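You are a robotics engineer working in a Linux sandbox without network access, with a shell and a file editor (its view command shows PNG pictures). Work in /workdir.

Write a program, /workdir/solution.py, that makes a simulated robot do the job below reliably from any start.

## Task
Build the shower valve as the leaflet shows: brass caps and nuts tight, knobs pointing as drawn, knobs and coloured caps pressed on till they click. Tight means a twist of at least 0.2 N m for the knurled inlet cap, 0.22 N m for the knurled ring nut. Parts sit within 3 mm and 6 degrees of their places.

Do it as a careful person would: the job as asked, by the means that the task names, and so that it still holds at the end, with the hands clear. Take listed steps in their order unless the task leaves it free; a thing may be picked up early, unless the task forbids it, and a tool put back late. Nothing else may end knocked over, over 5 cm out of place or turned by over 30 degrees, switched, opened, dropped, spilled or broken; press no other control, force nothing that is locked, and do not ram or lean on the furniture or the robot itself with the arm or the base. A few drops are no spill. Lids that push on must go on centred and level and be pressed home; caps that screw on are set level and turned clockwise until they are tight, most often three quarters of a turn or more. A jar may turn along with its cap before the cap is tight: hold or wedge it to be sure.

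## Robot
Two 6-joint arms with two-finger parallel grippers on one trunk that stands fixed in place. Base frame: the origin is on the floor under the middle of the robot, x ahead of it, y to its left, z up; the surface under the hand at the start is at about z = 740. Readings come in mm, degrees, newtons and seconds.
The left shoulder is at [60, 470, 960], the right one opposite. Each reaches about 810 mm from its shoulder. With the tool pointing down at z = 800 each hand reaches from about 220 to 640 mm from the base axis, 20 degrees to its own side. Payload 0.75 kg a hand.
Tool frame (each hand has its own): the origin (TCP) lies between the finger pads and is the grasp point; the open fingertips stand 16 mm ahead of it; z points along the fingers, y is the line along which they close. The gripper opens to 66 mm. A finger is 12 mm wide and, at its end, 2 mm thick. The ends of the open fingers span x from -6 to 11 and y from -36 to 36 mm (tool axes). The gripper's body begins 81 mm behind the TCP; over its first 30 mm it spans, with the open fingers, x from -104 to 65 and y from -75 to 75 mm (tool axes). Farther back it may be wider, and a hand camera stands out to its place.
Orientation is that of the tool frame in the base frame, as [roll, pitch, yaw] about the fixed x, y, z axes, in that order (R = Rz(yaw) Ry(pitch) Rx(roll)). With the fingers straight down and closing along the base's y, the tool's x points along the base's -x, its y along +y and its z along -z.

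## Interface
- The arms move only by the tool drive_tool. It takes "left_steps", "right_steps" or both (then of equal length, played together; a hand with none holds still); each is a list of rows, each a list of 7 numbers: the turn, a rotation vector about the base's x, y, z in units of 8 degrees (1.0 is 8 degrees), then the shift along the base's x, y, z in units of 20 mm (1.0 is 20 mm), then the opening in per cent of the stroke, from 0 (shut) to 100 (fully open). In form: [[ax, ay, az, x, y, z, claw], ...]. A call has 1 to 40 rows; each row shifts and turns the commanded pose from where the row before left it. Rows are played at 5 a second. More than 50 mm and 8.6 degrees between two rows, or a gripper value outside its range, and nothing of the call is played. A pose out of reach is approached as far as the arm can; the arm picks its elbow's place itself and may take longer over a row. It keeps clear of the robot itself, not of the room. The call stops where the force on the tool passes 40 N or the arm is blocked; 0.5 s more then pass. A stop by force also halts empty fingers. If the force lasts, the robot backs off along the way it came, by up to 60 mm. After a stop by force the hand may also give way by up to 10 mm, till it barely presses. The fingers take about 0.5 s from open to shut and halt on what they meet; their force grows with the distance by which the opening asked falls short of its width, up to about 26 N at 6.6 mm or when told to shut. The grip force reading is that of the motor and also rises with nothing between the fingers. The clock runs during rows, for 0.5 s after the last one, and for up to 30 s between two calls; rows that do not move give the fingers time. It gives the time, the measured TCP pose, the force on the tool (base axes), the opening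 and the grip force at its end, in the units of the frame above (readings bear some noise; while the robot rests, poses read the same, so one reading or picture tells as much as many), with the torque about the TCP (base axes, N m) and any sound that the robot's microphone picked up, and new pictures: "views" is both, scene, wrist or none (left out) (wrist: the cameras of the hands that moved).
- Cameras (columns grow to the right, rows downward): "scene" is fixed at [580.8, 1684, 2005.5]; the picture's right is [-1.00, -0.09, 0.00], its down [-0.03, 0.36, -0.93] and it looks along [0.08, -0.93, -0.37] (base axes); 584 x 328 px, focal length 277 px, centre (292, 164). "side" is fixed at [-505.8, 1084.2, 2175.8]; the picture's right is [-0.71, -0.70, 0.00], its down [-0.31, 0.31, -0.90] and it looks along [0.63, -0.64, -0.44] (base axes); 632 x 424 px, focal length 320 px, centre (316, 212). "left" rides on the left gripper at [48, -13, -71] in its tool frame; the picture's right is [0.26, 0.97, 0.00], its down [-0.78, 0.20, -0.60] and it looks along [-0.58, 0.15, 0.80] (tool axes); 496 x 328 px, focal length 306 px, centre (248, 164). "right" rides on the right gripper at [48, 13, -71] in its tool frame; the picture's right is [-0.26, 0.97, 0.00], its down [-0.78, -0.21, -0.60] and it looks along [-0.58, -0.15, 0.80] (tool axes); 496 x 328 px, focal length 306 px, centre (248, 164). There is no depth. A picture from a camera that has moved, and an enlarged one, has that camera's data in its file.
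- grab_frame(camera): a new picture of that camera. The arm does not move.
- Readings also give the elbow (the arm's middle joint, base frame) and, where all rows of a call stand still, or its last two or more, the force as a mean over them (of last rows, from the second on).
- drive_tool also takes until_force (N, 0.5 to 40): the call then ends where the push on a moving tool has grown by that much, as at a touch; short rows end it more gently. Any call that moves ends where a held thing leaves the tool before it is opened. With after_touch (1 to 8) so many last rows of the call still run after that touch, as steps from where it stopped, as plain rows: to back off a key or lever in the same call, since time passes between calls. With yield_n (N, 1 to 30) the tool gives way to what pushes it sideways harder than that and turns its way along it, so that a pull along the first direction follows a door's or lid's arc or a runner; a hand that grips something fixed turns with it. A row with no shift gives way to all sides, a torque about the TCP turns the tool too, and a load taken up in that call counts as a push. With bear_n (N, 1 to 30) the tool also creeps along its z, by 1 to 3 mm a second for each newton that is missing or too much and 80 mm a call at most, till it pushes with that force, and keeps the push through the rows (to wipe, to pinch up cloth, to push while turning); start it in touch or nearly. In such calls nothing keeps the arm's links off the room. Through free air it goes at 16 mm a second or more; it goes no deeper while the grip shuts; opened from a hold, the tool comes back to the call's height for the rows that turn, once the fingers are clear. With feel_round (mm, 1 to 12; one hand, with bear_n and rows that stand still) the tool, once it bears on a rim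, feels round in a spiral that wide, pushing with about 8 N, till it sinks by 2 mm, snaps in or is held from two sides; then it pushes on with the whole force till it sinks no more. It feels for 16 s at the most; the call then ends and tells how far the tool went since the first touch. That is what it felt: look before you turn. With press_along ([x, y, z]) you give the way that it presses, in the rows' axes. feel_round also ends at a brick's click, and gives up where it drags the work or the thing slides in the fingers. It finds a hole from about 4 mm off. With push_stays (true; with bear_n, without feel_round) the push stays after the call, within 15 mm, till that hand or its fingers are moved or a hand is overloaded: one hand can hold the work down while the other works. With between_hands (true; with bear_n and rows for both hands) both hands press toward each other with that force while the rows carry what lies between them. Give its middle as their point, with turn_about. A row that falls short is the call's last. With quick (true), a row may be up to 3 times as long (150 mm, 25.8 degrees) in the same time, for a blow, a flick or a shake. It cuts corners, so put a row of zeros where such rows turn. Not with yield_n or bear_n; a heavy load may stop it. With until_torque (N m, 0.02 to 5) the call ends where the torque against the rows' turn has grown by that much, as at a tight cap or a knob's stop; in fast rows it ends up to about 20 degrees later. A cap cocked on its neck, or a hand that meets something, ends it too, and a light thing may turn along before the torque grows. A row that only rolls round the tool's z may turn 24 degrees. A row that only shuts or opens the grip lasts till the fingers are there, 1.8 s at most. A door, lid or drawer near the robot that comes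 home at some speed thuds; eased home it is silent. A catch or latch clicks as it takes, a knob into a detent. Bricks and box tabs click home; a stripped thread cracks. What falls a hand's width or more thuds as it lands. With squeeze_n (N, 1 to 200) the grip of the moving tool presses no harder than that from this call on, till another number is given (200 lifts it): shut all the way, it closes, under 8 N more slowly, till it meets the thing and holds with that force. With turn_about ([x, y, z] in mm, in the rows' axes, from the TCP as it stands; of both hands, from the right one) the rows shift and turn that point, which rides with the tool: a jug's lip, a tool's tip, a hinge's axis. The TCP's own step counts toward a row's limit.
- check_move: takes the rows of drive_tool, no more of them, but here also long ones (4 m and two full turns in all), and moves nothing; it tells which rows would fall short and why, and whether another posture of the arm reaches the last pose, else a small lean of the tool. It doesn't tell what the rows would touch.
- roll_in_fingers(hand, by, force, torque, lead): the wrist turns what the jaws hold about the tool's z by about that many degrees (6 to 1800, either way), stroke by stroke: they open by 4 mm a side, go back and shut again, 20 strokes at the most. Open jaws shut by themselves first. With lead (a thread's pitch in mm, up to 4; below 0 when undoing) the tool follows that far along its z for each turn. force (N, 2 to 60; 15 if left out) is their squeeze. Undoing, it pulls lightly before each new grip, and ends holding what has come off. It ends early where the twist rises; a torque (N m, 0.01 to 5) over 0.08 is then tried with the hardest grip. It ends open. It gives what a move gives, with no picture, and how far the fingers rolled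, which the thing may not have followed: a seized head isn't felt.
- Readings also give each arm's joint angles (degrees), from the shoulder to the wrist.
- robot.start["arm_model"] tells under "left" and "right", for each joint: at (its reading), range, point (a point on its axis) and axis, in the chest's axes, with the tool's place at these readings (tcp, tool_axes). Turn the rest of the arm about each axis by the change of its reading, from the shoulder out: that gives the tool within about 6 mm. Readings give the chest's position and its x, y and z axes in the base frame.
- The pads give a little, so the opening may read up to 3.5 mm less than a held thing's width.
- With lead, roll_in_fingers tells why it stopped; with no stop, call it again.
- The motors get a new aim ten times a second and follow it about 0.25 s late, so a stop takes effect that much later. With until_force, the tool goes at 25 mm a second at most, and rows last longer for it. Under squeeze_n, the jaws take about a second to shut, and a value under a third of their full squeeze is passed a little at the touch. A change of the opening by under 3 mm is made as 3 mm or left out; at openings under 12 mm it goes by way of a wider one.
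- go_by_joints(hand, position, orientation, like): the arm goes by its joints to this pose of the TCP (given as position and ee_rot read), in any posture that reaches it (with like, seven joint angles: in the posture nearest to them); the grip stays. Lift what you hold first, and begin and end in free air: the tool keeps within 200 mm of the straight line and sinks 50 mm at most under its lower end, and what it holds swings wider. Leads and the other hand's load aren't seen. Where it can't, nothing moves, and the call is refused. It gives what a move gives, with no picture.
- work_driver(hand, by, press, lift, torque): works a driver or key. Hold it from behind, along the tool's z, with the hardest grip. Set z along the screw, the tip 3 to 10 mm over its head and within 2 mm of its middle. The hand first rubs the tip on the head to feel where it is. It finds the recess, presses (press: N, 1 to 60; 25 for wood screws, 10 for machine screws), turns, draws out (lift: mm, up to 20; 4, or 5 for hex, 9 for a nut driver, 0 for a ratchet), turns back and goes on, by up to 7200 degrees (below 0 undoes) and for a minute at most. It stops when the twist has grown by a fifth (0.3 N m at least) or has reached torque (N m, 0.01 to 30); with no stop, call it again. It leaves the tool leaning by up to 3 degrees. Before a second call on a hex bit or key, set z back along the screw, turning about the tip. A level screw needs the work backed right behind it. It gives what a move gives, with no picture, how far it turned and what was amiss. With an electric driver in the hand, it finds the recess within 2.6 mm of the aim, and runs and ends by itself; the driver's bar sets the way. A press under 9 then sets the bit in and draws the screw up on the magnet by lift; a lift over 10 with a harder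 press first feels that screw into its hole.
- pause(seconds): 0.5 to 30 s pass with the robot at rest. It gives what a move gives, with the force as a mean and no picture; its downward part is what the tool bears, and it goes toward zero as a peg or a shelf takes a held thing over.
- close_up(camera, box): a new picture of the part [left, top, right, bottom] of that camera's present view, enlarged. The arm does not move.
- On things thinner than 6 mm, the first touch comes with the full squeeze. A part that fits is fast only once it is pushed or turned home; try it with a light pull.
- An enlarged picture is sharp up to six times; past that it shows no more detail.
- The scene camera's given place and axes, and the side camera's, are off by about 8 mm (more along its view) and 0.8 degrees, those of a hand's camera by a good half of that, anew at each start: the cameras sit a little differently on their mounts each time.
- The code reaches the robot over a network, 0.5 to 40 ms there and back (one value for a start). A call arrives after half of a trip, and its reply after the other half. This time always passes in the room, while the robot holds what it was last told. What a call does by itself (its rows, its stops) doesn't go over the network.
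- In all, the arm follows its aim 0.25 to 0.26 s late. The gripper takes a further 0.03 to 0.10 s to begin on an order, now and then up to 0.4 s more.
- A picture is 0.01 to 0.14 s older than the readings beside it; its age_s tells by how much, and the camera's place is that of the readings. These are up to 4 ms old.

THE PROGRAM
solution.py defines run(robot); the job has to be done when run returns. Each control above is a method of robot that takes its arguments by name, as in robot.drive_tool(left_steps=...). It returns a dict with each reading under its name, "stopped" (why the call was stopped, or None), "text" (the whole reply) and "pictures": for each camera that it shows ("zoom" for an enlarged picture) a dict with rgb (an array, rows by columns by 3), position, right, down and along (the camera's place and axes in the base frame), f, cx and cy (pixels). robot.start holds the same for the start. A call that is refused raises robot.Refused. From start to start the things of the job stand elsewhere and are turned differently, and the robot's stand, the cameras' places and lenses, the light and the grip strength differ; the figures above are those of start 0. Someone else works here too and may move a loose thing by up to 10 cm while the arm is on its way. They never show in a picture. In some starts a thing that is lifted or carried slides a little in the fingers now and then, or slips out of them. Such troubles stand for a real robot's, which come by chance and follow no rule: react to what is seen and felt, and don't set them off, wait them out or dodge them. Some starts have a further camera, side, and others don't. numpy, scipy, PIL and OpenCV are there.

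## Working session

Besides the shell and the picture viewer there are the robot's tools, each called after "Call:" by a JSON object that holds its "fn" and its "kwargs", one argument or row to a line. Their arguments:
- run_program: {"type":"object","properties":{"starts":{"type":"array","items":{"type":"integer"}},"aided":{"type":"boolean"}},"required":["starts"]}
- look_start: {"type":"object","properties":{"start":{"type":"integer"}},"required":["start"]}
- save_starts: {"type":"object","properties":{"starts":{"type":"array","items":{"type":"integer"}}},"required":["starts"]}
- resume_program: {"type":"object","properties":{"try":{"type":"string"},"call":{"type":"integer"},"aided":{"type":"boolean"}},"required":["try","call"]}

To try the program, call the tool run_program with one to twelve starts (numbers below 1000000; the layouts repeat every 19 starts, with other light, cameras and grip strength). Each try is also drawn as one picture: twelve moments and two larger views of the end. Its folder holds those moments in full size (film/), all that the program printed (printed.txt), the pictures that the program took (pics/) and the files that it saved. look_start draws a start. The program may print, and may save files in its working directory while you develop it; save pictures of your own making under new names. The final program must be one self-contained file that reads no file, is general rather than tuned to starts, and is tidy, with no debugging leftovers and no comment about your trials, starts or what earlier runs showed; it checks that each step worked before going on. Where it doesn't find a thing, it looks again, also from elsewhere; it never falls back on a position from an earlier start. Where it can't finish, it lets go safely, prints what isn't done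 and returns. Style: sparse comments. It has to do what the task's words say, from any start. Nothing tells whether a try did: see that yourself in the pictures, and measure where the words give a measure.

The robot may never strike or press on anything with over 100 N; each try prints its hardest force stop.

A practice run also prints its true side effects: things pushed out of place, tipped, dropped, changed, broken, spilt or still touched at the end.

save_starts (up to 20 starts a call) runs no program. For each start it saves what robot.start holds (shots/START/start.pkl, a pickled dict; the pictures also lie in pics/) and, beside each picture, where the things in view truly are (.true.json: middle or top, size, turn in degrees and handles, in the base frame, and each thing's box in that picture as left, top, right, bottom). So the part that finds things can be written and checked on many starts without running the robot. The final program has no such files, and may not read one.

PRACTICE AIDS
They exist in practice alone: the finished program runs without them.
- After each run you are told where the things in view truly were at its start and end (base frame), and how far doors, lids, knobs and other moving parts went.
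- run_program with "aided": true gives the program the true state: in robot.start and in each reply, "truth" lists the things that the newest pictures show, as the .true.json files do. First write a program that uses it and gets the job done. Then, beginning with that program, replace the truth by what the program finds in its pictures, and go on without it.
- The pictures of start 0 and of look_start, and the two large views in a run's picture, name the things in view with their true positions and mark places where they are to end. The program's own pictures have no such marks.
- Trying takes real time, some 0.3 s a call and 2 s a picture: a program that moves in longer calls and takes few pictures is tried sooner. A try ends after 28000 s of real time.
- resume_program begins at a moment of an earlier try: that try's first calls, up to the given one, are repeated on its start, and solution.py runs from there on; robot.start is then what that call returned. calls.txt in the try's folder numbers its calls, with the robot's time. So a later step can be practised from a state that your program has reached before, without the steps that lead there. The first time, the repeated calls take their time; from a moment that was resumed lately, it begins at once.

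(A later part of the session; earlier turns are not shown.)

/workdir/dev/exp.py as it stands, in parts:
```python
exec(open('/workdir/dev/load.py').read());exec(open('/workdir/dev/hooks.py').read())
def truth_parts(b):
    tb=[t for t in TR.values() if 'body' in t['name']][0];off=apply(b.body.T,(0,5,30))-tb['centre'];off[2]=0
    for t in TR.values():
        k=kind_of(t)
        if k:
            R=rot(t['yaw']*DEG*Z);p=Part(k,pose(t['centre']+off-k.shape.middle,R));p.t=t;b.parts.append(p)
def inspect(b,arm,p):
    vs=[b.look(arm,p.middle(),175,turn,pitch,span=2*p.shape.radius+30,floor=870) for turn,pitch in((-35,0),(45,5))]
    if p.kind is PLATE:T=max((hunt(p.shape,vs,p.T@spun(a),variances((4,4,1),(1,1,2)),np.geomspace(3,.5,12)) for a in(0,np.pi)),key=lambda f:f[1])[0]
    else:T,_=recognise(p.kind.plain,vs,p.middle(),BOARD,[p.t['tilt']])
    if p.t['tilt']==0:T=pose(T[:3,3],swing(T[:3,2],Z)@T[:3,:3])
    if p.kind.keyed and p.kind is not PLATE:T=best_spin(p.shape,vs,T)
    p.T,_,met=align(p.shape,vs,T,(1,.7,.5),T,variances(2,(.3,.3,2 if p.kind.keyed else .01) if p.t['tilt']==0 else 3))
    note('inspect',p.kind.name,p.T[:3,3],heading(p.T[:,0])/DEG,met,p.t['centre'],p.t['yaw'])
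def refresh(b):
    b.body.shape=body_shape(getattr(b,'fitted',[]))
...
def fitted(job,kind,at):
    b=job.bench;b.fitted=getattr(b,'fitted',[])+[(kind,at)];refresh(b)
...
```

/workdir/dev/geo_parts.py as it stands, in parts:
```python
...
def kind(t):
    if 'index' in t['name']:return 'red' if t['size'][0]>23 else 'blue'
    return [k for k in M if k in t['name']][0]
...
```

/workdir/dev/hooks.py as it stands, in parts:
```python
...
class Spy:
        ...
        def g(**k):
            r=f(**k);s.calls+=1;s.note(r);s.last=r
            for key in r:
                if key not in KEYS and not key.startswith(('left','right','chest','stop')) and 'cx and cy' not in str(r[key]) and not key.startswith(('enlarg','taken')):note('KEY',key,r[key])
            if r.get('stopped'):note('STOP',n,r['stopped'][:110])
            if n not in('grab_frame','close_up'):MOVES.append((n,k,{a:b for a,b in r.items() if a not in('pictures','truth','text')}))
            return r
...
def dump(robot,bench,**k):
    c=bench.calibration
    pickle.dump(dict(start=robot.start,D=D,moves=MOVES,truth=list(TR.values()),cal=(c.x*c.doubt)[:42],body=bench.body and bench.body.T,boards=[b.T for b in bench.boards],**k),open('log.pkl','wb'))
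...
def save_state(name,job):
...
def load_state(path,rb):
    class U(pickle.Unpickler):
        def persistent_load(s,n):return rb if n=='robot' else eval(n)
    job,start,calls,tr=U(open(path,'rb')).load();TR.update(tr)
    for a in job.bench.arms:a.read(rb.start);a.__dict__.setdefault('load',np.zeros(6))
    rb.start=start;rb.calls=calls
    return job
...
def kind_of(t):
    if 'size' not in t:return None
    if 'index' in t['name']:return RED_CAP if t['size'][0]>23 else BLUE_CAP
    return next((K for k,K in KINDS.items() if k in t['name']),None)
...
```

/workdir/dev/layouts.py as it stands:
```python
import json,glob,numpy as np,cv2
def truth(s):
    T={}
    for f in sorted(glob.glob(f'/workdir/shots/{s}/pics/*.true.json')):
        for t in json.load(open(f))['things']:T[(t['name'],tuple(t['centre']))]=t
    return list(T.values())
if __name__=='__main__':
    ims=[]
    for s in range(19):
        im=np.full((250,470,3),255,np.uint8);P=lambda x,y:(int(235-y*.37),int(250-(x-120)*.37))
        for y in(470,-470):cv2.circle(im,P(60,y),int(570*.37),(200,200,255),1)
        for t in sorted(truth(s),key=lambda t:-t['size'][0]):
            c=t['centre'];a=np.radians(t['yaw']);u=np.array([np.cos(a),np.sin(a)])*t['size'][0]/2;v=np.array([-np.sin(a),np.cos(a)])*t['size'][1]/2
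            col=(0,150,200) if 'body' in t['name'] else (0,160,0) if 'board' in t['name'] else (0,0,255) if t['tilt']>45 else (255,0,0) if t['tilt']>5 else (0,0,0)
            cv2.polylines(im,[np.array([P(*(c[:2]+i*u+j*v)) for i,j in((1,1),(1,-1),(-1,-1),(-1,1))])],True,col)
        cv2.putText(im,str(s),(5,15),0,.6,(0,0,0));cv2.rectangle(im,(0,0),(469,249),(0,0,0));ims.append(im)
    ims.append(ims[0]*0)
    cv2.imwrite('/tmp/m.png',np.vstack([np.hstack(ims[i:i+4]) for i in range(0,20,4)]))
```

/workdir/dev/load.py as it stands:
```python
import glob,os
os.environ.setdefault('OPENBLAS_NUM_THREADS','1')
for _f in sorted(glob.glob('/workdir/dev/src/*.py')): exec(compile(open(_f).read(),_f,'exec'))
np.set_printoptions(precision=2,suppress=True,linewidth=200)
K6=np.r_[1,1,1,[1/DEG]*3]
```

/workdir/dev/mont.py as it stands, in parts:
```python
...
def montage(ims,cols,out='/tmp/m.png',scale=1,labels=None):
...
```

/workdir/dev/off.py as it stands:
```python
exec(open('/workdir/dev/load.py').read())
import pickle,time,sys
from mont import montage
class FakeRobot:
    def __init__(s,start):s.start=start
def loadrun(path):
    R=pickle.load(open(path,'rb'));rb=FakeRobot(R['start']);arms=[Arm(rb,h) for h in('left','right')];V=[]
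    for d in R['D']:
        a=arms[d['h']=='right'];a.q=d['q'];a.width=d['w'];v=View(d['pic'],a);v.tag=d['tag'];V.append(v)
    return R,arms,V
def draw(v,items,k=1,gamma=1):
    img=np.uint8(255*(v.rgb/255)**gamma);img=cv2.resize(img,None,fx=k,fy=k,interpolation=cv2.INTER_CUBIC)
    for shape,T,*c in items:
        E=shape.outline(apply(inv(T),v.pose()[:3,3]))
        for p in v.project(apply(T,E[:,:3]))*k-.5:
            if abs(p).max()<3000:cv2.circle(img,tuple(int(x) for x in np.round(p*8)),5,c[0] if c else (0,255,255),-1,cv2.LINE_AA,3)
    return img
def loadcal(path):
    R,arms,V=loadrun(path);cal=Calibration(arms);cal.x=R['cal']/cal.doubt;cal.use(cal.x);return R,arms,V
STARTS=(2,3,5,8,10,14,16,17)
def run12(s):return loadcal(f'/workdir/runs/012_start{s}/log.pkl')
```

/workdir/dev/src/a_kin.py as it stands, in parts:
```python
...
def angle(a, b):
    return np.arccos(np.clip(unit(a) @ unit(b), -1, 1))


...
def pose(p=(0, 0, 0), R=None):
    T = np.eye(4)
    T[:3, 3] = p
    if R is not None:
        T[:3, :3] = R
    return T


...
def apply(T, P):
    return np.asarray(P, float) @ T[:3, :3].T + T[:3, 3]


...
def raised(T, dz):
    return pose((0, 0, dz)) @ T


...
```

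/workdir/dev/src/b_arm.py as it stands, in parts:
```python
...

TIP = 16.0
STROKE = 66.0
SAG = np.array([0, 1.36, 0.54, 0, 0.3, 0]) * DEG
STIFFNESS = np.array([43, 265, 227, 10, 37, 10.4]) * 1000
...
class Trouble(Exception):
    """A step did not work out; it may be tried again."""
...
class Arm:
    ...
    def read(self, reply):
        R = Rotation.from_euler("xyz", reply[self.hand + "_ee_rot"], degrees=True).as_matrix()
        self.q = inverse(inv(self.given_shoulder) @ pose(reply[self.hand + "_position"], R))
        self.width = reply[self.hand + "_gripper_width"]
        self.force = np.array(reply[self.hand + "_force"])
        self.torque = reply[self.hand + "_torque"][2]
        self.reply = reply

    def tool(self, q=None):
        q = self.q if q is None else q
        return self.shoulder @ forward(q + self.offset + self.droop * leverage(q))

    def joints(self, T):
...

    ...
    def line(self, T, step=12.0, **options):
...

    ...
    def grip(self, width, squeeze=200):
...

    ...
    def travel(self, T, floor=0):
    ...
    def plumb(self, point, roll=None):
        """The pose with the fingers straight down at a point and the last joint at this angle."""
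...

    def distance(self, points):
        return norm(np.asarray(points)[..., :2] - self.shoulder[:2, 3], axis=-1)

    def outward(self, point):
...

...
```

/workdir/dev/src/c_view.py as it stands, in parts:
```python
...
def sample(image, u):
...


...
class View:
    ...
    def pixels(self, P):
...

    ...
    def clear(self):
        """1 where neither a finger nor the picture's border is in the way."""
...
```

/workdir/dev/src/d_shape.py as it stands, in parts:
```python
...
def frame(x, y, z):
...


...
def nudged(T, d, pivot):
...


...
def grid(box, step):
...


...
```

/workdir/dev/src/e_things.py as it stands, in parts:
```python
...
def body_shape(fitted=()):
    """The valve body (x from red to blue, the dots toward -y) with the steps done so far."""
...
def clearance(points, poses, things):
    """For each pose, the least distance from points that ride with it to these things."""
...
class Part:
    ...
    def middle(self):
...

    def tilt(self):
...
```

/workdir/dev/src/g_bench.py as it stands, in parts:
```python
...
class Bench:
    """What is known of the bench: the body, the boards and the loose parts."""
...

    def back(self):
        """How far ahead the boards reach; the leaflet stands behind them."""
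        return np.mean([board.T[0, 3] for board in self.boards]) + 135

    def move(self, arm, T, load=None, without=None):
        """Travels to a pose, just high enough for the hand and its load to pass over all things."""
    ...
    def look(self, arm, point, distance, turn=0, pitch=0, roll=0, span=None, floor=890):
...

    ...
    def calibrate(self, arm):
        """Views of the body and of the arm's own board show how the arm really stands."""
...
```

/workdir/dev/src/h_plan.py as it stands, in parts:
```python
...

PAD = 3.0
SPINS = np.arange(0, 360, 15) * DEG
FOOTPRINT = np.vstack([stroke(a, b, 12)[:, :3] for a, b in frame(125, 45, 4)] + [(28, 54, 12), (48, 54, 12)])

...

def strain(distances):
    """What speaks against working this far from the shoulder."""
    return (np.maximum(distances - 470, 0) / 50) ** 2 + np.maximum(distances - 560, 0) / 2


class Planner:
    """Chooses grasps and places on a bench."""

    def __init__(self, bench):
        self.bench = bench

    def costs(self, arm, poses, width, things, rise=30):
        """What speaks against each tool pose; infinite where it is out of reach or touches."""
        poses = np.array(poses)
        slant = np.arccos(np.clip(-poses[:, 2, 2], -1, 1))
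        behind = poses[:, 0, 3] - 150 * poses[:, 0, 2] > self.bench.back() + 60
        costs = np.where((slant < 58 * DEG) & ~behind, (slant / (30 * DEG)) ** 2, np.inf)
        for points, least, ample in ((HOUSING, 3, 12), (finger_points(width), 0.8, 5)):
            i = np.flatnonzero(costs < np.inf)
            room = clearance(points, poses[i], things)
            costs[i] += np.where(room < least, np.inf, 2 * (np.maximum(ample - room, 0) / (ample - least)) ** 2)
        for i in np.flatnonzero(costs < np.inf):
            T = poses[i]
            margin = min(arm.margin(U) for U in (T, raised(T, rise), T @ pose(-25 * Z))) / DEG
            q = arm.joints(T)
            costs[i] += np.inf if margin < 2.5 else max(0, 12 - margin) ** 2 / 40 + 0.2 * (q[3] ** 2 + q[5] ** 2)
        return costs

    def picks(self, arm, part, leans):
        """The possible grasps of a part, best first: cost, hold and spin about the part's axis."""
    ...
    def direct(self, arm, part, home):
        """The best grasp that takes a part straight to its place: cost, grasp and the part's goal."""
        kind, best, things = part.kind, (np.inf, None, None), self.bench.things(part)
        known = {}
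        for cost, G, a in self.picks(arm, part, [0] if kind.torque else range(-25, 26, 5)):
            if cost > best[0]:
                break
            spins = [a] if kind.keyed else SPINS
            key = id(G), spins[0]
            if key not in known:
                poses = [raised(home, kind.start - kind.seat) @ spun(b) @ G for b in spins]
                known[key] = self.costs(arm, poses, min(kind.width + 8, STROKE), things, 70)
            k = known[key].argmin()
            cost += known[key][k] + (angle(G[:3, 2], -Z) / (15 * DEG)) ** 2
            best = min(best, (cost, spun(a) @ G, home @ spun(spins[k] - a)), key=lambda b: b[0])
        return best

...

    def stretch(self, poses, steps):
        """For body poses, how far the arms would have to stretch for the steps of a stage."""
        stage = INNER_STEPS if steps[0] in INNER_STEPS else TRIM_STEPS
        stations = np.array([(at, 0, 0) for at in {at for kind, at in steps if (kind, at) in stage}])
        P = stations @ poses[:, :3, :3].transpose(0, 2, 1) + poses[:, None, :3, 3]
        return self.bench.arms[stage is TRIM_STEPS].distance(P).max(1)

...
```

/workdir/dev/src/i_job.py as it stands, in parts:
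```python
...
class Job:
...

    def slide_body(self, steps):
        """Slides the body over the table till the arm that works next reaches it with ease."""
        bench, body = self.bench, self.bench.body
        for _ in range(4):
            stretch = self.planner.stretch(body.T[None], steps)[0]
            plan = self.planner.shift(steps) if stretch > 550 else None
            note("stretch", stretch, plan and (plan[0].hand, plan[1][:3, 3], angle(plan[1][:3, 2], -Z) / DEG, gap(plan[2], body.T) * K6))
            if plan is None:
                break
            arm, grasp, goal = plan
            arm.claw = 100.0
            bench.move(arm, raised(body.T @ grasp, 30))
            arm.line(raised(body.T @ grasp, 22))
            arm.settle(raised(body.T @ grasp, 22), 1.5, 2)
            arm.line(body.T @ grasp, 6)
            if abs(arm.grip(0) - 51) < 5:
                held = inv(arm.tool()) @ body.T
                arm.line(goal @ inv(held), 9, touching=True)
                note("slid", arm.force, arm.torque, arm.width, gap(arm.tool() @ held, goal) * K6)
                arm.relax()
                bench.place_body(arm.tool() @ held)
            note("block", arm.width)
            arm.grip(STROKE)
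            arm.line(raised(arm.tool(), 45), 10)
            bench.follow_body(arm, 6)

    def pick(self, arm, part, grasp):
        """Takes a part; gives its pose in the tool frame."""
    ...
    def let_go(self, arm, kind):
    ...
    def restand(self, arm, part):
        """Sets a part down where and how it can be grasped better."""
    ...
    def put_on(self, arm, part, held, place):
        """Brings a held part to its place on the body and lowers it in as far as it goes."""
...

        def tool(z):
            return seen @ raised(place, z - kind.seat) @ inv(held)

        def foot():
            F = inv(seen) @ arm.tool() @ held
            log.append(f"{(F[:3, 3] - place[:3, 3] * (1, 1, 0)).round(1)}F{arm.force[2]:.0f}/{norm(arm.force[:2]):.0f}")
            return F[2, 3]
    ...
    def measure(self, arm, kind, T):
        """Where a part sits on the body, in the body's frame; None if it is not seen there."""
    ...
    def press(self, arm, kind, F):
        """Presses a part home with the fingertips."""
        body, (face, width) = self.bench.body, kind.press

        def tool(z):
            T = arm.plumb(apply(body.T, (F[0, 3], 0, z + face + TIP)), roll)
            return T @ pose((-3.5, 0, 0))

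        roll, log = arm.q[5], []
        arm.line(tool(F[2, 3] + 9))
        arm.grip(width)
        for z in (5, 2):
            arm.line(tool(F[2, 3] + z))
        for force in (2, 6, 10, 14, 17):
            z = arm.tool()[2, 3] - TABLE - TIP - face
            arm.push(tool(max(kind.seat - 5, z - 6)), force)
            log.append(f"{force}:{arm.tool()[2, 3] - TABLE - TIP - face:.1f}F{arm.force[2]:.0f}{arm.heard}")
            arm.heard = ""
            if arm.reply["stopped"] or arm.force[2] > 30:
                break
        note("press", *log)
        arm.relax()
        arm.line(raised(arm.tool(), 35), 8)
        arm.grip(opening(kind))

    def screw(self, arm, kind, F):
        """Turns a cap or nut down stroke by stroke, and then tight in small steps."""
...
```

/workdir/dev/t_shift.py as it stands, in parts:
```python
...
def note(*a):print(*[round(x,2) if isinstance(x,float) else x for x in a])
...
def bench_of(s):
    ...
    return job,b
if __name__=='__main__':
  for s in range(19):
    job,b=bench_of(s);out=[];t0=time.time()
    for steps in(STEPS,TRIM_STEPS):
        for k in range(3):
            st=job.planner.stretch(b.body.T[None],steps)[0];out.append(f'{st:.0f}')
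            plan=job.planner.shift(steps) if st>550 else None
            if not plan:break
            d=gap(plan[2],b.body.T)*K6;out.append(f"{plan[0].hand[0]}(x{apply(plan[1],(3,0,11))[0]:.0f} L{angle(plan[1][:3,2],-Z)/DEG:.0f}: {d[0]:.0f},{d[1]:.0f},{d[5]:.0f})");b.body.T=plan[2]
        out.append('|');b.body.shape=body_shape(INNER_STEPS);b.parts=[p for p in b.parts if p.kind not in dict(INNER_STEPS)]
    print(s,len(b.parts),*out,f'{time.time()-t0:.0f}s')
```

```bash
cd /workdir/dev; cat > t_best.py <<'E'
exec(open('t_shift.py').read().split("if __name__")[0])
from layouts import truth
print({t['name'] for s in range(19) for t in truth(s)})
for s in range(19):
    job,b=bench_of(s);out=[];front=b.back()-270
    d=np.array([(x,y,0,0,0,a*DEG) for x,y in grid((200,560,-260,260),8) for a in range(0,360,8)])
    poses=nudged(pose((0,0,TABLE)),d,np.array([0,0,TABLE]))
    for steps in(STEPS,TRIM_STEPS):
        st=job.planner.stretch(poses,steps);o=np.argsort(st)
        corners=np.array([a for a,_ in frame(125,45,0)])@poses[:,0,:3].T+poses[:,0,3]
        for lim in(35,75):
            oo=o[(corners.min(0)[o]>front-lim)&(st[o]<640)&(poses[o,1,3]<b.boards[0].T[1,3]-125)&(poses[o,1,3]>b.boards[1].T[1,3]+125)]
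            for k in range(0,len(oo),3000):
                i=oo[k:k+3000];room=clearance(FOOTPRINT+30*Z,poses[i],[(m.shape,raised(m.T,30)) for m in b.boards])
                if (room>8).any():i=i[room>8][0];out.append(f'{st[i]:.0f}({d[i,0]:.0f},{d[i,1]:.0f},{d[i,5]/DEG:.0f})');break
            else:out.append('none')
    print(s,'front',round(front),'edges',round(b.boards[0].T[1,3]-125),round(b.boards[1].T[1,3]+125),*out)
E
export OPENBLAS_NUM_THREADS=1; python3 t_best.py; python3 - <<'E'
import pickle
R=pickle.load(open('/workdir/runs/013_start9/log.pkl','rb'))
print([r for r in R['start']['arm_model']['left']['range']])
E
```

```text
{'check valve insert', 'flow cartridge', 'green plug', 'temperature knob', 'lever knob', 'chrome sleeve', 'shower valve body', 'knurled inlet cap', 'thermostat cartridge', 'index cap', 'blue plug', 'valve trim board', 'valve parts board', 'cover plate', 'stop ring', 'knurled ring nut'}
0 front 351 edges 196 -166 564(440,68,224) 538(408,76,40) 559(448,-108,0) 529(408,-108,0)
1 front 291 edges 144 -223 558(384,28,216) 541(344,28,216) 474(384,-164,0) 444(344,-164,0)
2 front 288 edges 256 -112 475(376,132,224) 453(344,132,40) 553(384,-52,0) 528(344,-52,0)
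3 front 334 edges 201 -167 548(424,76,224) 521(384,76,40) 546(424,-100,0) 518(384,-100,0)
4 front 291 edges 142 -206 564(392,28,216) 542(352,28,32) 484(384,-148,0) 455(344,-148,0)
5 front 285 edges 155 -208 552(384,36,216) 525(344,44,32) 484(376,-140,0) 450(336,-148,0)
6 front 294 edges 255 -124 480(384,132,224) 453(344,132,40) 541(384,-68,0) 515(344,-68,0)
7 front 294 edges 146 -242 564(392,28,216) 536(352,36,32) 459(384,-188,0) 428(344,-188,0)
8 front 339 edges 198 -121 557(432,76,40) 526(392,76,40) 580(432,-60,0) 552(392,-60,0)
9 front 243 edges 317 -60 408(336,188,224) 377(296,196,40) 562(336,-4,0) 541(296,-4,0)
10 front 244 edges 202 -158 490(344,84,216) 463(304,92,32) 485(336,-100,0) 461(296,-100,0)
11 front 351 edges 102 -259 636(448,-20,40) 610(408,-12,32) 491(368,-124,272) 467(328,-124,272)
12 front 244 edges 103 -276 567(344,-4,208) 542(304,4,24) 406(336,-212,0) 376(296,-212,0)
13 front 242 edges 250 -121 454(336,132,216) 426(296,132,216) 517(336,-60,0) 493(296,-60,0)
14 front 290 edges 304 -56 448(376,172,48) 419(344,180,224) 597(384,4,0) 573(344,4,0)
15 front 296 edges 136 -239 569(392,20,216) 548(352,20,32) 470(392,-180,0) 439(352,-180,0)
16 front 238 edges 138 -222 531(336,28,32) 512(296,28,208) 444(336,-156,0) 411(296,-164,0)
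17 front 284 edges 332 -46 421(368,204,48) 396(328,204,48) 598(376,12,0) 575(336,12,0)
18 front 286 edges 171 -208 542(384,52,216) 514(344,60,32) 484(384,-148,0) 455(344,-148,0)
[[-175.0, 175.0], [-104.0, 70.0], [0.0, 0.0], [2.0, 178.0], [-175.0, 175.0], [-105.0, 126.0], [-175.0, 175.0]]
```

```bash
cd /workdir/dev; cat > t_edge.py <<'E'
exec(open('/workdir/dev/off.py').read())
ims=[]
for s in range(19):
    R,arms,V=loadcal(glob.glob(f'/workdir/runs/01[23]_start{s}/log.pkl')[0])
    V=[v for v in V if v.f<400]
    front=np.mean([T[0,3] for T in R['boards']])-135;yc=np.mean([T[1,3] for T in R['boards']])
    xs=np.arange(front+520,front-130,-2.5);ys=np.arange(yc+620,yc-620,-2.5)
    P=np.dstack([*np.meshgrid(xs,ys,indexing='ij'),np.full((len(xs),len(ys)),TABLE)])
    st=[]
    for v in V:
        C=apply(inv(v.pose()),P);u=v.pixels(C);ok=(sample(v.clear(),u)>0)&(C[...,2]>50)&(norm(C,axis=2)<700)
        st.append(np.where(ok[...,None],sample(v.rgb,u).astype(np.float32),np.nan))
    import warnings;warnings.simplefilter('ignore')
    im=np.uint8(np.nan_to_num(np.nanmedian(st,0)));im[int(570/2.5),::6]=(255,0,0)
    ims.append(im)
    if s==7:break
montage(ims,3,labels=list(range(19)))
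E
export OPENBLAS_NUM_THREADS=1; python3 t_edge.py
```

```text
(no output)
```

View /tmp/m.png

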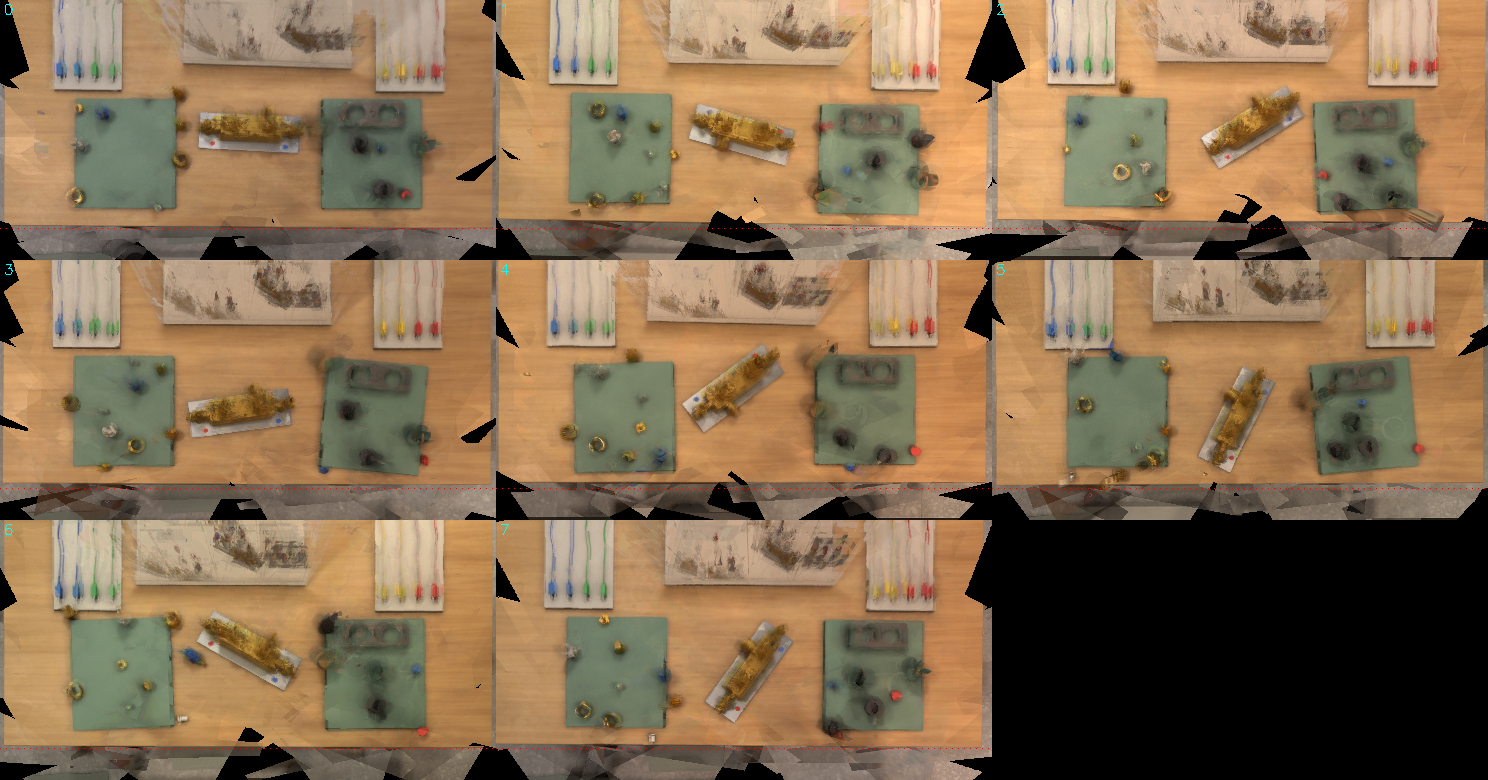

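```bash
cd /workdir/dev; python3 - <<'E'
s=open('src/h_plan.py').read()
a=s.index("def strain(");b=s.index("class Planner")
s=s[:a]+'''def strain(distances, most=PLUMB_REACH):
    """What speaks against working this far from the shoulder."""
    return (np.maximum(distances - 470, 0) / 55) ** 2 + np.maximum(distances - most, 0)


'''+s[b:]
s=s.replace("PAD = 3.0\n","PAD = 3.0\nPLUMB_REACH, LEAN_REACH = 572, 640\n")
s=s.replace("self.picks(arm, part, [0] if kind.torque else range(-25, 26, 5))","self.picks(arm, part, range(-25, 26, 5))")
a=s.index("    def stretch(")
s=s[:a]+'''    def effort(self, poses, step, turning):
        """For body poses, what speaks against putting a step's part on, or against turning it."""
        arms, P = self.bench.arms, poses[:, :3, 3] + step[1] * poses[:, :3, 0]
        if turning:
            return strain(np.min([arm.distance(P) for arm in arms], axis=0))
        return strain(arms[step in TRIM_STEPS].distance(P), LEAN_REACH)

    def outlook(self, poses, step, turning):
        """The effort of the work at hand, and with less weight that of the work to come."""
        costs = self.effort(poses, step, turning)
        for later in STEPS[STEPS.index(step):]:
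            weight = 0.3 if (later in TRIM_STEPS) == (step in TRIM_STEPS) else 0.05
            for turning in (False, True)[:2 if later[0].torque else 1]:
                costs += weight * np.minimum(self.effort(poses, later, turning), 16)
        return costs

    def shift(self, step, turning):
        """The best way to slide the body into reach: arm, grasp and the body's new pose; or None."""
        bench, here = self.bench, self.bench.body.T
        d = np.array([(x, y, 0, 0, 0, a * DEG) for x, y in grid((-240, 72, -240, 240), 12) for a in range(-96, 97, 6)])
        poses = nudged(here, d, here[:3, 3])
        costs = self.outlook(poses, step, turning) + norm(d[:, :2], axis=1) / 100 + (d[:, 5] / (45 * DEG)) ** 2
        ahead = poses[:, 0, 3] - bench.front()
        ends, sides = np.abs(poses[:, 0, 0]), np.abs(poses[:, 0, 1])
        fine = (ahead > 125 * ends + 45 * sides - 55) & (ahead > INLET * ends - 15) & (ahead > 25)
        order = np.argsort(costs)
        order = order[(fine & (costs < self.outlook(here[None], step, turning) - 2))[order]]
        things = bench.things(bench.body)
        lifted = [(shape, raised(T, 30)) for shape, T in things]
        start = clearance(FOOTPRINT + 30 * Z, here[None], lifted)[0]
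        for t in (1, 0.5, 0.83, 0.67, 0.33, 0.17):
            if len(order):
                room = clearance(FOOTPRINT + 30 * Z, nudged(here, t * d[order], here[:3, 3]), lifted)
                order = order[room > min(start - 2 + 20 * t, 12)]
        grips = []
        for arm in bench.arms:
            options = [(pose((x, 0, 21) - R @ (PAD, 0, TIP - 5), R), (x / 20) ** 2)
                       for x in (0, -12, 12, -25, -40, 60, -60) for a in (0, np.pi) for lean in range(-40, 41, 5)
                       for R in [rot(a * Z) @ rot(lean * DEG * Y) @ DOWN]]
            found = self.costs(arm, [here @ G for G, _ in options], STROKE, bench.things()) + [c for _, c in options]
            grips += [(cost, arm, G) for cost, (G, _) in zip(found, options) if cost < np.inf]
        best = (np.inf, None)
        for cost, arm, G in sorted(grips, key=lambda g: g[0])[:24]:
            wrists = poses[order] @ G @ (0, 0, -HAND, 1)
            for i in order[arm.distance(wrists) < PLUMB_REACH + 10][:200]:
                if cost + costs[i] >= best[0]:
                    break
                way = nudged(here, np.outer((1, 0.67, 0.33, 0), d[i]), here[:3, 3]) @ G
                if np.ptp([arm.joints(T)[5] for T in way]) < 2.5 and min(map(arm.margin, way)) > 3 * DEG:
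                    if self.costs(arm, way, STROKE, things).max() < np.inf:
                        best = (cost + costs[i], (arm, G, poses[i]))
        return best[1]
'''
open('src/h_plan.py','w').write(s)
s=open('src/g_bench.py').read()
s=s.replace('''    def back(self):
        """How far ahead the boards reach; the leaflet stands behind them."""
        return np.mean([board.T[0, 3] for board in self.boards]) + 135
''','''    def front(self):
        """Where the boards begin: the table ends a little before, the leaflet stands behind them."""
        return np.mean([board.T[0, 3] for board in self.boards]) - 135
''')
open('src/g_bench.py','w').write(s)
s=open('src/h_plan.py').read()
s=s.replace("self.bench.back() + 60","self.bench.front() + 330")
open('src/h_plan.py','w').write(s)
s=open('src/i_job.py').read()
a=s.index("    def slide_body");b=s.index("            if plan is None:")
s=s[:a]+'''    def slide_body(self, step, turning=False):
        """Slides the body over the table till the arm that works next reaches it with ease."""
        bench, body = self.bench, self.bench.body
        for _ in range(4):
            effort = self.planner.outlook(body.T[None], step, turning)[0]
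            plan = self.planner.shift(step, turning) if effort > 7 else None
            note("effort", effort, plan and (plan[0].hand, plan[1][:3, 3], angle(plan[1][:3, 2], -Z) / DEG, gap(plan[2], body.T) * K6))
'''+s[b:]
open('src/i_job.py','w').write(s)
s=open('t_shift.py').read()
s=s[:s.index("if __name__")]+'''if __name__=='__main__':
  for s in range(19):
    job,b=bench_of(s);out=[];t0=time.time();pl=job.planner;worst=[0,0,0]
    for n,step in enumerate(STEPS):
      for turning in (False,True)[:2 if step[0].torque else 1]:
        for k in range(4):
            plan=pl.shift(step,turning) if pl.outlook(b.body.T[None],step,turning)[0]>7 else None
            if not plan:break
            d=gap(plan[2],b.body.T)*K6;out.append(f"{n}{'t'*turning}:{plan[0].hand[0]}(x{apply(plan[1],(3,0,11))[0]:.0f} L{angle(plan[1][:3,2],-Z)/DEG:.0f} {d[0]:.0f},{d[1]:.0f},{d[5]:.0f})");b.body.T=plan[2]
        P=apply(b.body.T,(step[1],0,0));j=1 if turning else 2*(n>8);worst[j]=max(worst[j],int(min(a.distance(P) for a in b.arms) if turning else b.arms[n>8].distance(P)))
      b.body.shape=body_shape(STEPS[:n+1]);ps=[p for p in b.parts if p.kind is step[0]]
      if ps:b.parts.remove(ps[0])
    print(s,worst,*out,f'{time.time()-t0:.0f}s')
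'''
open('t_shift.py','w').write(s)
E
export OPENBLAS_NUM_THREADS=1; python3 t_shift.py
```

```text
0 [601, 561, 575] 0:l(x-25 L40 -156,24,-18) 9:r(x0 L15 0,-60,36) 5s
1 [571, 571, 499] 0:r(x0 L15 -96,72,-54) 9:r(x-12 L10 0,-168,-6) 5s
2 [552, 505, 562] 0:l(x0 L15 -168,24,-48) 9:r(x0 L15 60,-108,-66) 2s
3 [585, 541, 547] 0:l(x0 L15 -108,12,-24) 9:r(x0 L15 60,-144,-78) 2s
4 [563, 563, 494] 0:l(x0 L25 -120,36,78) 9:r(x0 L15 12,-168,-18) 4s
5 [563, 530, 513] 0:l(x0 L10 -36,72,42) 3:l(x0 L5 -24,-36,36) 9:r(x-12 L10 -36,-84,24) 2s
6 [558, 523, 561] 0:l(x0 L15 -96,36,-60) 0:l(x0 L0 -48,-48,60) 9:r(x0 L15 36,-96,-48) 3s
7 [566, 566, 497] 0:r(x0 L5 -60,96,60) 9:r(x-12 L10 0,-168,0) 4s
8 [593, 550, 584] 0:l(x0 L15 -120,-12,84) 9:r(x0 L15 60,-96,-78) 5s
9 [535, 521, 568] 0:l(x0 L0 -120,0,-18) 9:l(x0 L5 48,-60,96) 10:l(x0 L10 12,-24,-24) 4s
10 [497, 497, 508] 0:l(x0 L0 -96,12,24) 9:r(x0 L15 12,-144,-24) 2s
11 [636, 562, 562] 0:r(x-12 L25 -108,48,-78) 0:r(x0 L15 -48,-72,-72) 1:r(x0 L5 48,60,96) 1:r(x0 L10 -36,-24,30) 2:r(x0 L0 24,-12,-96) 3:r(x0 L5 -24,12,96) 3:r(x0 L0 -24,0,36) 11s
12 [572, 572, 478] 0:r(x0 L0 -36,180,0) 9:r(x0 L15 0,-144,-6) 3s
13 [480, 480, 525] 0:l(x0 L0 -48,-48,54) 9:l(x0 L10 12,-120,-36) 1s
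14 [499, 499, 603] 0:l(x0 L0 -120,24,-36) 9:l(x0 L5 60,-132,-90) 5s
15 [570, 570, 493] 0:r(x0 L20 -168,12,0) 1:r(x0 L0 48,24,-36) 1:r(x0 L10 0,24,-12) 9:r(x0 L15 12,-180,-12) 5s
16 [542, 542, 491] 0:r(x0 L5 -84,96,36) 9:r(x-12 L10 0,-144,-6) 2s
17 [492, 492, 616] 0:l(x0 L0 -60,-12,54) 9:l(x0 L10 24,-60,-54) 13:l(x12 L20 0,-12,18) 5s
18 [525, 520, 501] 0:l(x-12 L35 -204,36,-30) 1:r(x0 L10 48,24,-42) 2:r(x0 L15 -36,-24,30) 3:l(x0 L0 36,36,-36) 9:r(x0 L20 12,-180,-18) 4s
```

```bash
cd /workdir/dev; python3 - <<'E'
s=open('src/i_job.py').read()
a=s.index("        def tool(z):\n            T = arm.plumb(apply(body.T, (F[0, 3], 0, z + face");b=s.index("        arm.grip(width)\n        for z in (5, 2)")
s=s[:a]+'''        def tool(z):
            return arm.touching(apply(body.T, (F[0, 3], 0, z + face)))

        log = []
        self.bench.move(arm, tool(F[2, 3] + kind.height - face + 9))
'''+s[b:]
s=s.replace("        arm.grip(width)\n        for z in (5, 2):","        arm.grip(width)\n        arm.line(tool(F[2, 3] + 9), 6)\n        for z in (5, 2):")
s=s.replace("z = arm.tool()[2, 3] - TABLE - TIP - face\n","z = apply(arm.tool(), TIPS)[2] - TABLE - face\n").replace("{arm.tool()[2, 3] - TABLE - TIP - face:.1f}","{apply(arm.tool(), TIPS)[2] - TABLE - face:.1f}")
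s=s.replace("        self.bench.move(arm, tool(F[2, 3] + kind.height - face + 9))\n","        arm.travel(tool(F[2, 3] + kind.height - face + 9))\n")
s+='''
    def fetch(self, arm, step):
        """Takes a step's part, after setting it down better if need be: the part, its hold and its place."""
        bench, (kind, at) = self.bench, step
        for tries in range(5):
            part = bench.find(arm, kind)
            cost, grasp, goal = self.planner.direct(arm, part, bench.body.T @ pose((at, 0, kind.seat)))
            note("plan", kind.name, part.tilt() / DEG, cost, grasp is not None and angle(grasp[:3, 2], -Z) / DEG)
            if cost < 12 or tries and cost < np.inf:
                return part, self.pick(arm, part, grasp), inv(bench.body.T) @ goal
            self.restand(arm, part)
        raise Trouble(f"the {kind.name} could not be stood up")

    def build(self, step):
        bench, (kind, at) = self.bench, step
        arm = bench.arms[step in TRIM_STEPS]
        self.slide_body(step)
        part, held, place = self.fetch(arm, step)
        T = self.put_on(arm, part, held, place)
        self.let_go(arm, kind)
        bench.parts.remove(part)
        F = self.measure(arm, kind, T)
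        if F is None:
            raise Trouble(f"the {kind.name} is not on the body")
        if kind.torque:
            self.screw(arm, kind, F)
            F = self.measure(arm, kind, bench.body.T @ place)
        elif kind.press:
            self.press(arm, kind, F)
            F = self.measure(arm, kind, bench.body.T @ place)
        return F
'''
open('src/i_job.py','w').write(s)
s=open('src/b_arm.py').read()
s=s.replace("    def distance(self, points):",'''    def touching(self, point):
        """The pose with the fingertips on a point, leaning no more than the reach asks for."""
        for lean in range(0, 36, 5):
            R = rot(self.outward(point) * Z) @ rot(-lean * DEG * Y) @ DOWN
            if self.distance(point - (HAND + TIP) * R[:, 2]) < 565:
                break
        return pose(point - R @ TIPS, R)

    def distance(self, points):''')
s=s.replace("TIP = 16.0\n","TIP = 16.0\nTIPS = np.array([3.5, 0, TIP])\n")
open('src/b_arm.py','w').write(s)
s=open('hooks.py').read()
s+='''def truth_near(kind,U):
    return [(t['centre'],t['yaw'],t['tilt'],t['foot_top_z']) for t in RB[0].last.get('truth') or [] if kind_of(t) is kind and norm(np.subtract(t['centre'],U[:3,3])[:2])<25]
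'''
open('hooks.py','w').write(s)
s=open('exp.py').read()
s=s[:s.index("def refresh(b)")]+'''def truth_find(b,arm,kind):
    def spot(r):
        ts=[t for t in r.get('truth') or [] if kind_of(t) is kind];B=b.body.T
        return [t for t in ts if not(abs(apply(inv(B),t['centre'])[:2])<(125,30)).all()]
    ps=[p for p in b.parts if p.kind is kind];c=b.boards[b.arms.index(arm)].T[:3,3]
    for place,dist in([(ps[0].middle(),260)] if ps else [])+[(c,430),(b.body.T[:3,3],400)]:
        b.look(arm,place,dist,0,-10);ts=spot(b.robot.last)
        if ts:break
    t=min(ts,key=lambda t:norm(t['centre']-place));p=ps[0] if ps else Part(kind,pose())
    if not ps:b.parts.append(p)
    p.t=t;R=rot(t['yaw']*DEG*Z);p.T=pose(t['centre']-kind.shape.middle,R);inspect(b,arm,p);return p
Bench.find=truth_find
def begin(robot,path):
    robot=RB[0]=Spy(robot);job=load_state(path,robot);b=job.bench;b.__dict__.setdefault('fitted',[])
    for a in b.arms:a.heard=''
    return robot,job,job.bench
def go(job,steps):
    b=job.bench
    for step in steps:
        for k in range(3):
            try:F=job.build(step);break
            except Trouble as e:
                note('TROUBLE',e);F=None;a=b.busy;a.grip(60);a.line(raised(a.tool(),50))
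        if F is not None:
            step[0].seat=F[2,3]
            for K,C in((TEMPERATURE,RED_CAP),(LEVER,BLUE_CAP)):C.entry=K.seat+32;C.start=C.entry-5
            b.fitted.append(step);b.body.shape=body_shape(b.fitted);save_state(f's{STEPS.index(step)}',job)
'''
open('exp.py','w').write(s)
E
cat > ../solution.py <<'E'
exec(open('/workdir/dev/exp.py').read())
def run(robot):
    robot=RB[0]=Spy(robot);job=Job(robot);b=job.bench
    try:
        for a in b.arms:b.calibrate(a)
        truth_parts(b);save_state('surveyed',job)
        go(job,STEPS[4:])
    finally: dump(robot,b)
E
```

```text
(no output)
```

Call:
{"fn": "run_program", "kwargs": {
  "starts": [28,47],
  "aided": true
}}

```text
start 28: the program ran to its end; ended at 849 s after 640 calls; force stops 0; side effects: none; picture: runs/024_start28/film.png
truly, at the start (base frame, mm): shower valve body middle [397.0, 93.0, 770.0], turned -57.0 degrees; chrome sleeve middle [393.0, -156.0, 770.0], turned -160.0 degrees; check valve insert middle [492.0, 402.0, 760.0], turned 56.0 degrees; chrome sleeve middle [390.0, -252.0, 770.0], turned -65.0 degrees; thermostat cartridge middle [408.0, 552.0, 780.0], turned 63.0 degrees; flow cartridge middle [402.0, 422.0, 780.0], turned 28.0 degrees; stop ring middle [473.0, 540.0, 753.0], turned -69.0 degrees; cover plate middle [470.0, -185.0, 760.0], turned -90.0 degrees; knurled inlet cap middle [471.0, 455.0, 760.0], turned 150.0 degrees; knurled ring nut middle [295.0, 539.0, 756.0], turned -141.0 degrees; knurled ring nut middle [289.0, 472.0, 756.0], turned -92.0 degrees; temperature knob middle [300.0, -105.0, 764.0], turned -90.0 degrees; lever knob middle [268.0, -184.0, 764.0], turned -45.0 degrees; valve parts board middle [370.0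, 442.0, 744.0], turned -92.0 degrees; green plug middle [574.0, 457.0, 754.0], turned -90.0 degrees; green plug middle [574.0, 499.0, 754.0], turned -90.0 degrees
truly, at the end (base frame, mm): shower valve body middle [314.0, 20.0, 770.0], turned -17.0 degrees; chrome sleeve middle [276.0, 27.0, 797.0], turned -152.0 degrees; check valve insert middle [492.0, 402.0, 760.0], turned 56.0 degrees; chrome sleeve middle [349.0, 5.0, 797.0], turned -47.0 degrees; thermostat cartridge middle [277.0, 27.0, 807.0], turned -20.0 degrees; flow cartridge middle [349.0, 4.0, 807.0], turned -18.0 degrees; stop ring middle [276.0, 27.0, 823.0], turned -96.0 degrees; cover plate middle [313.0, 16.0, 792.0], turned -17.0 degrees; knurled inlet cap middle [471.0, 455.0, 760.0], turned 150.0 degrees; knurled ring nut middle [276.0, 27.0, 800.0], turned 160.0 degrees; knurled ring nut middle [349.0, 5.0, 800.0], turned -126.0 degrees; temperature knob middle [276.0, 25.0, 837.0], turned -15.0 degrees; lever knob middle [346.0, -6.0, 837.0], turned -17.0 degrees; index cap middle [277.0, 27.0, 854.0], turned 1.0 degrees; index cap middle [349.0, 4.0, 853.0], turned 111.0 degrees; valve trim board middle [381.0, -189.0, 748.0], turned -91.0 degrees

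start 47: the program crashed; ended at 700 s after 502 calls; force stops 0; side effects: none; picture: runs/024_start47/film.png
truly, at the start (base frame, mm): shower valve body middle [397.0, 93.0, 770.0], turned -57.0 degrees; chrome sleeve middle [393.0, -156.0, 770.0], turned -160.0 degrees; check valve insert middle [492.0, 402.0, 760.0], turned 56.0 degrees; chrome sleeve middle [390.0, -252.0, 770.0], turned -65.0 degrees; thermostat cartridge middle [408.0, 552.0, 780.0], turned 63.0 degrees; flow cartridge middle [402.0, 422.0, 780.0], turned 28.0 degrees; stop ring middle [473.0, 540.0, 753.0], turned -69.0 degrees; cover plate middle [470.0, -185.0, 760.0], turned -90.0 degrees; knurled inlet cap middle [471.0, 455.0, 760.0], turned 150.0 degrees; knurled inlet cap middle [359.0, 327.0, 760.0], turned -135.0 degrees; knurled ring nut middle [295.0, 539.0, 756.0], turned -141.0 degrees; knurled ring nut middle [289.0, 472.0, 756.0], turned -92.0 degrees; temperature knob middle [300.0, -105.0, 764.0], turned -90.0 degrees; lever knob middle [268.0, -184.0, 764.0], turned -45.0 degrees; index cap middle [368.0, -84.0, 755.0], turned -138.0 degrees; index cap middle [382.0, -316.0, 747.0], turned -176.0 degrees
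truly, at the end (base frame, mm): shower valve body middle [316.0, 20.0, 770.0], turned -12.0 degrees; check valve insert middle [355.0, 399.0, 760.0], turned 147.0 degrees; chrome sleeve middle [278.0, 23.0, 797.0], turned -141.0 degrees; check valve insert middle [492.0, 402.0, 760.0], turned 56.0 degrees; chrome sleeve middle [352.0, 8.0, 797.0], turned -49.0 degrees; thermostat cartridge middle [278.0, 24.0, 807.0], turned -13.0 degrees; flow cartridge middle [353.0, 8.0, 807.0], turned -14.0 degrees; stop ring middle [278.0, 24.0, 823.0], turned -102.0 degrees; cover plate middle [314.0, 15.0, 792.0], turned -12.0 degrees; knurled inlet cap middle [471.0, 455.0, 760.0], turned 150.0 degrees; knurled inlet cap middle [359.0, 327.0, 760.0], turned -135.0 degrees; knurled ring nut middle [278.0, 23.0, 800.0], turned -177.0 degrees; knurled ring nut middle [353.0, 8.0, 800.0], turned -128.0 degrees; temperature knob middle [277.0, 10.0, 838.0], turned -8.0 degrees; lever knob middle [268.0, -183.0, 764.0], turned -45.0 degrees; index cap middle [368.0, -84.0, 755.0], turned -138.0 degrees
Traceback (most recent call last):
  File "solution.py", line 7, in run
    go(job,STEPS[4:])
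    ~~^^^^^^^^^^^^^^^
  File "<string>", line 36, in go
  File "/workdir/dev/src/i_job.py", line 261, in build
    part, held, place = self.fetch(arm, step)
                        ~~~~~~~~~~^^^^^^^^^^^
  File "/workdir/dev/src/i_job.py", line 249, in fetch
    part = bench.find(arm, kind)
  File "<string>", line 24, in truth_find
ValueError: min() iterable argument is empty
```

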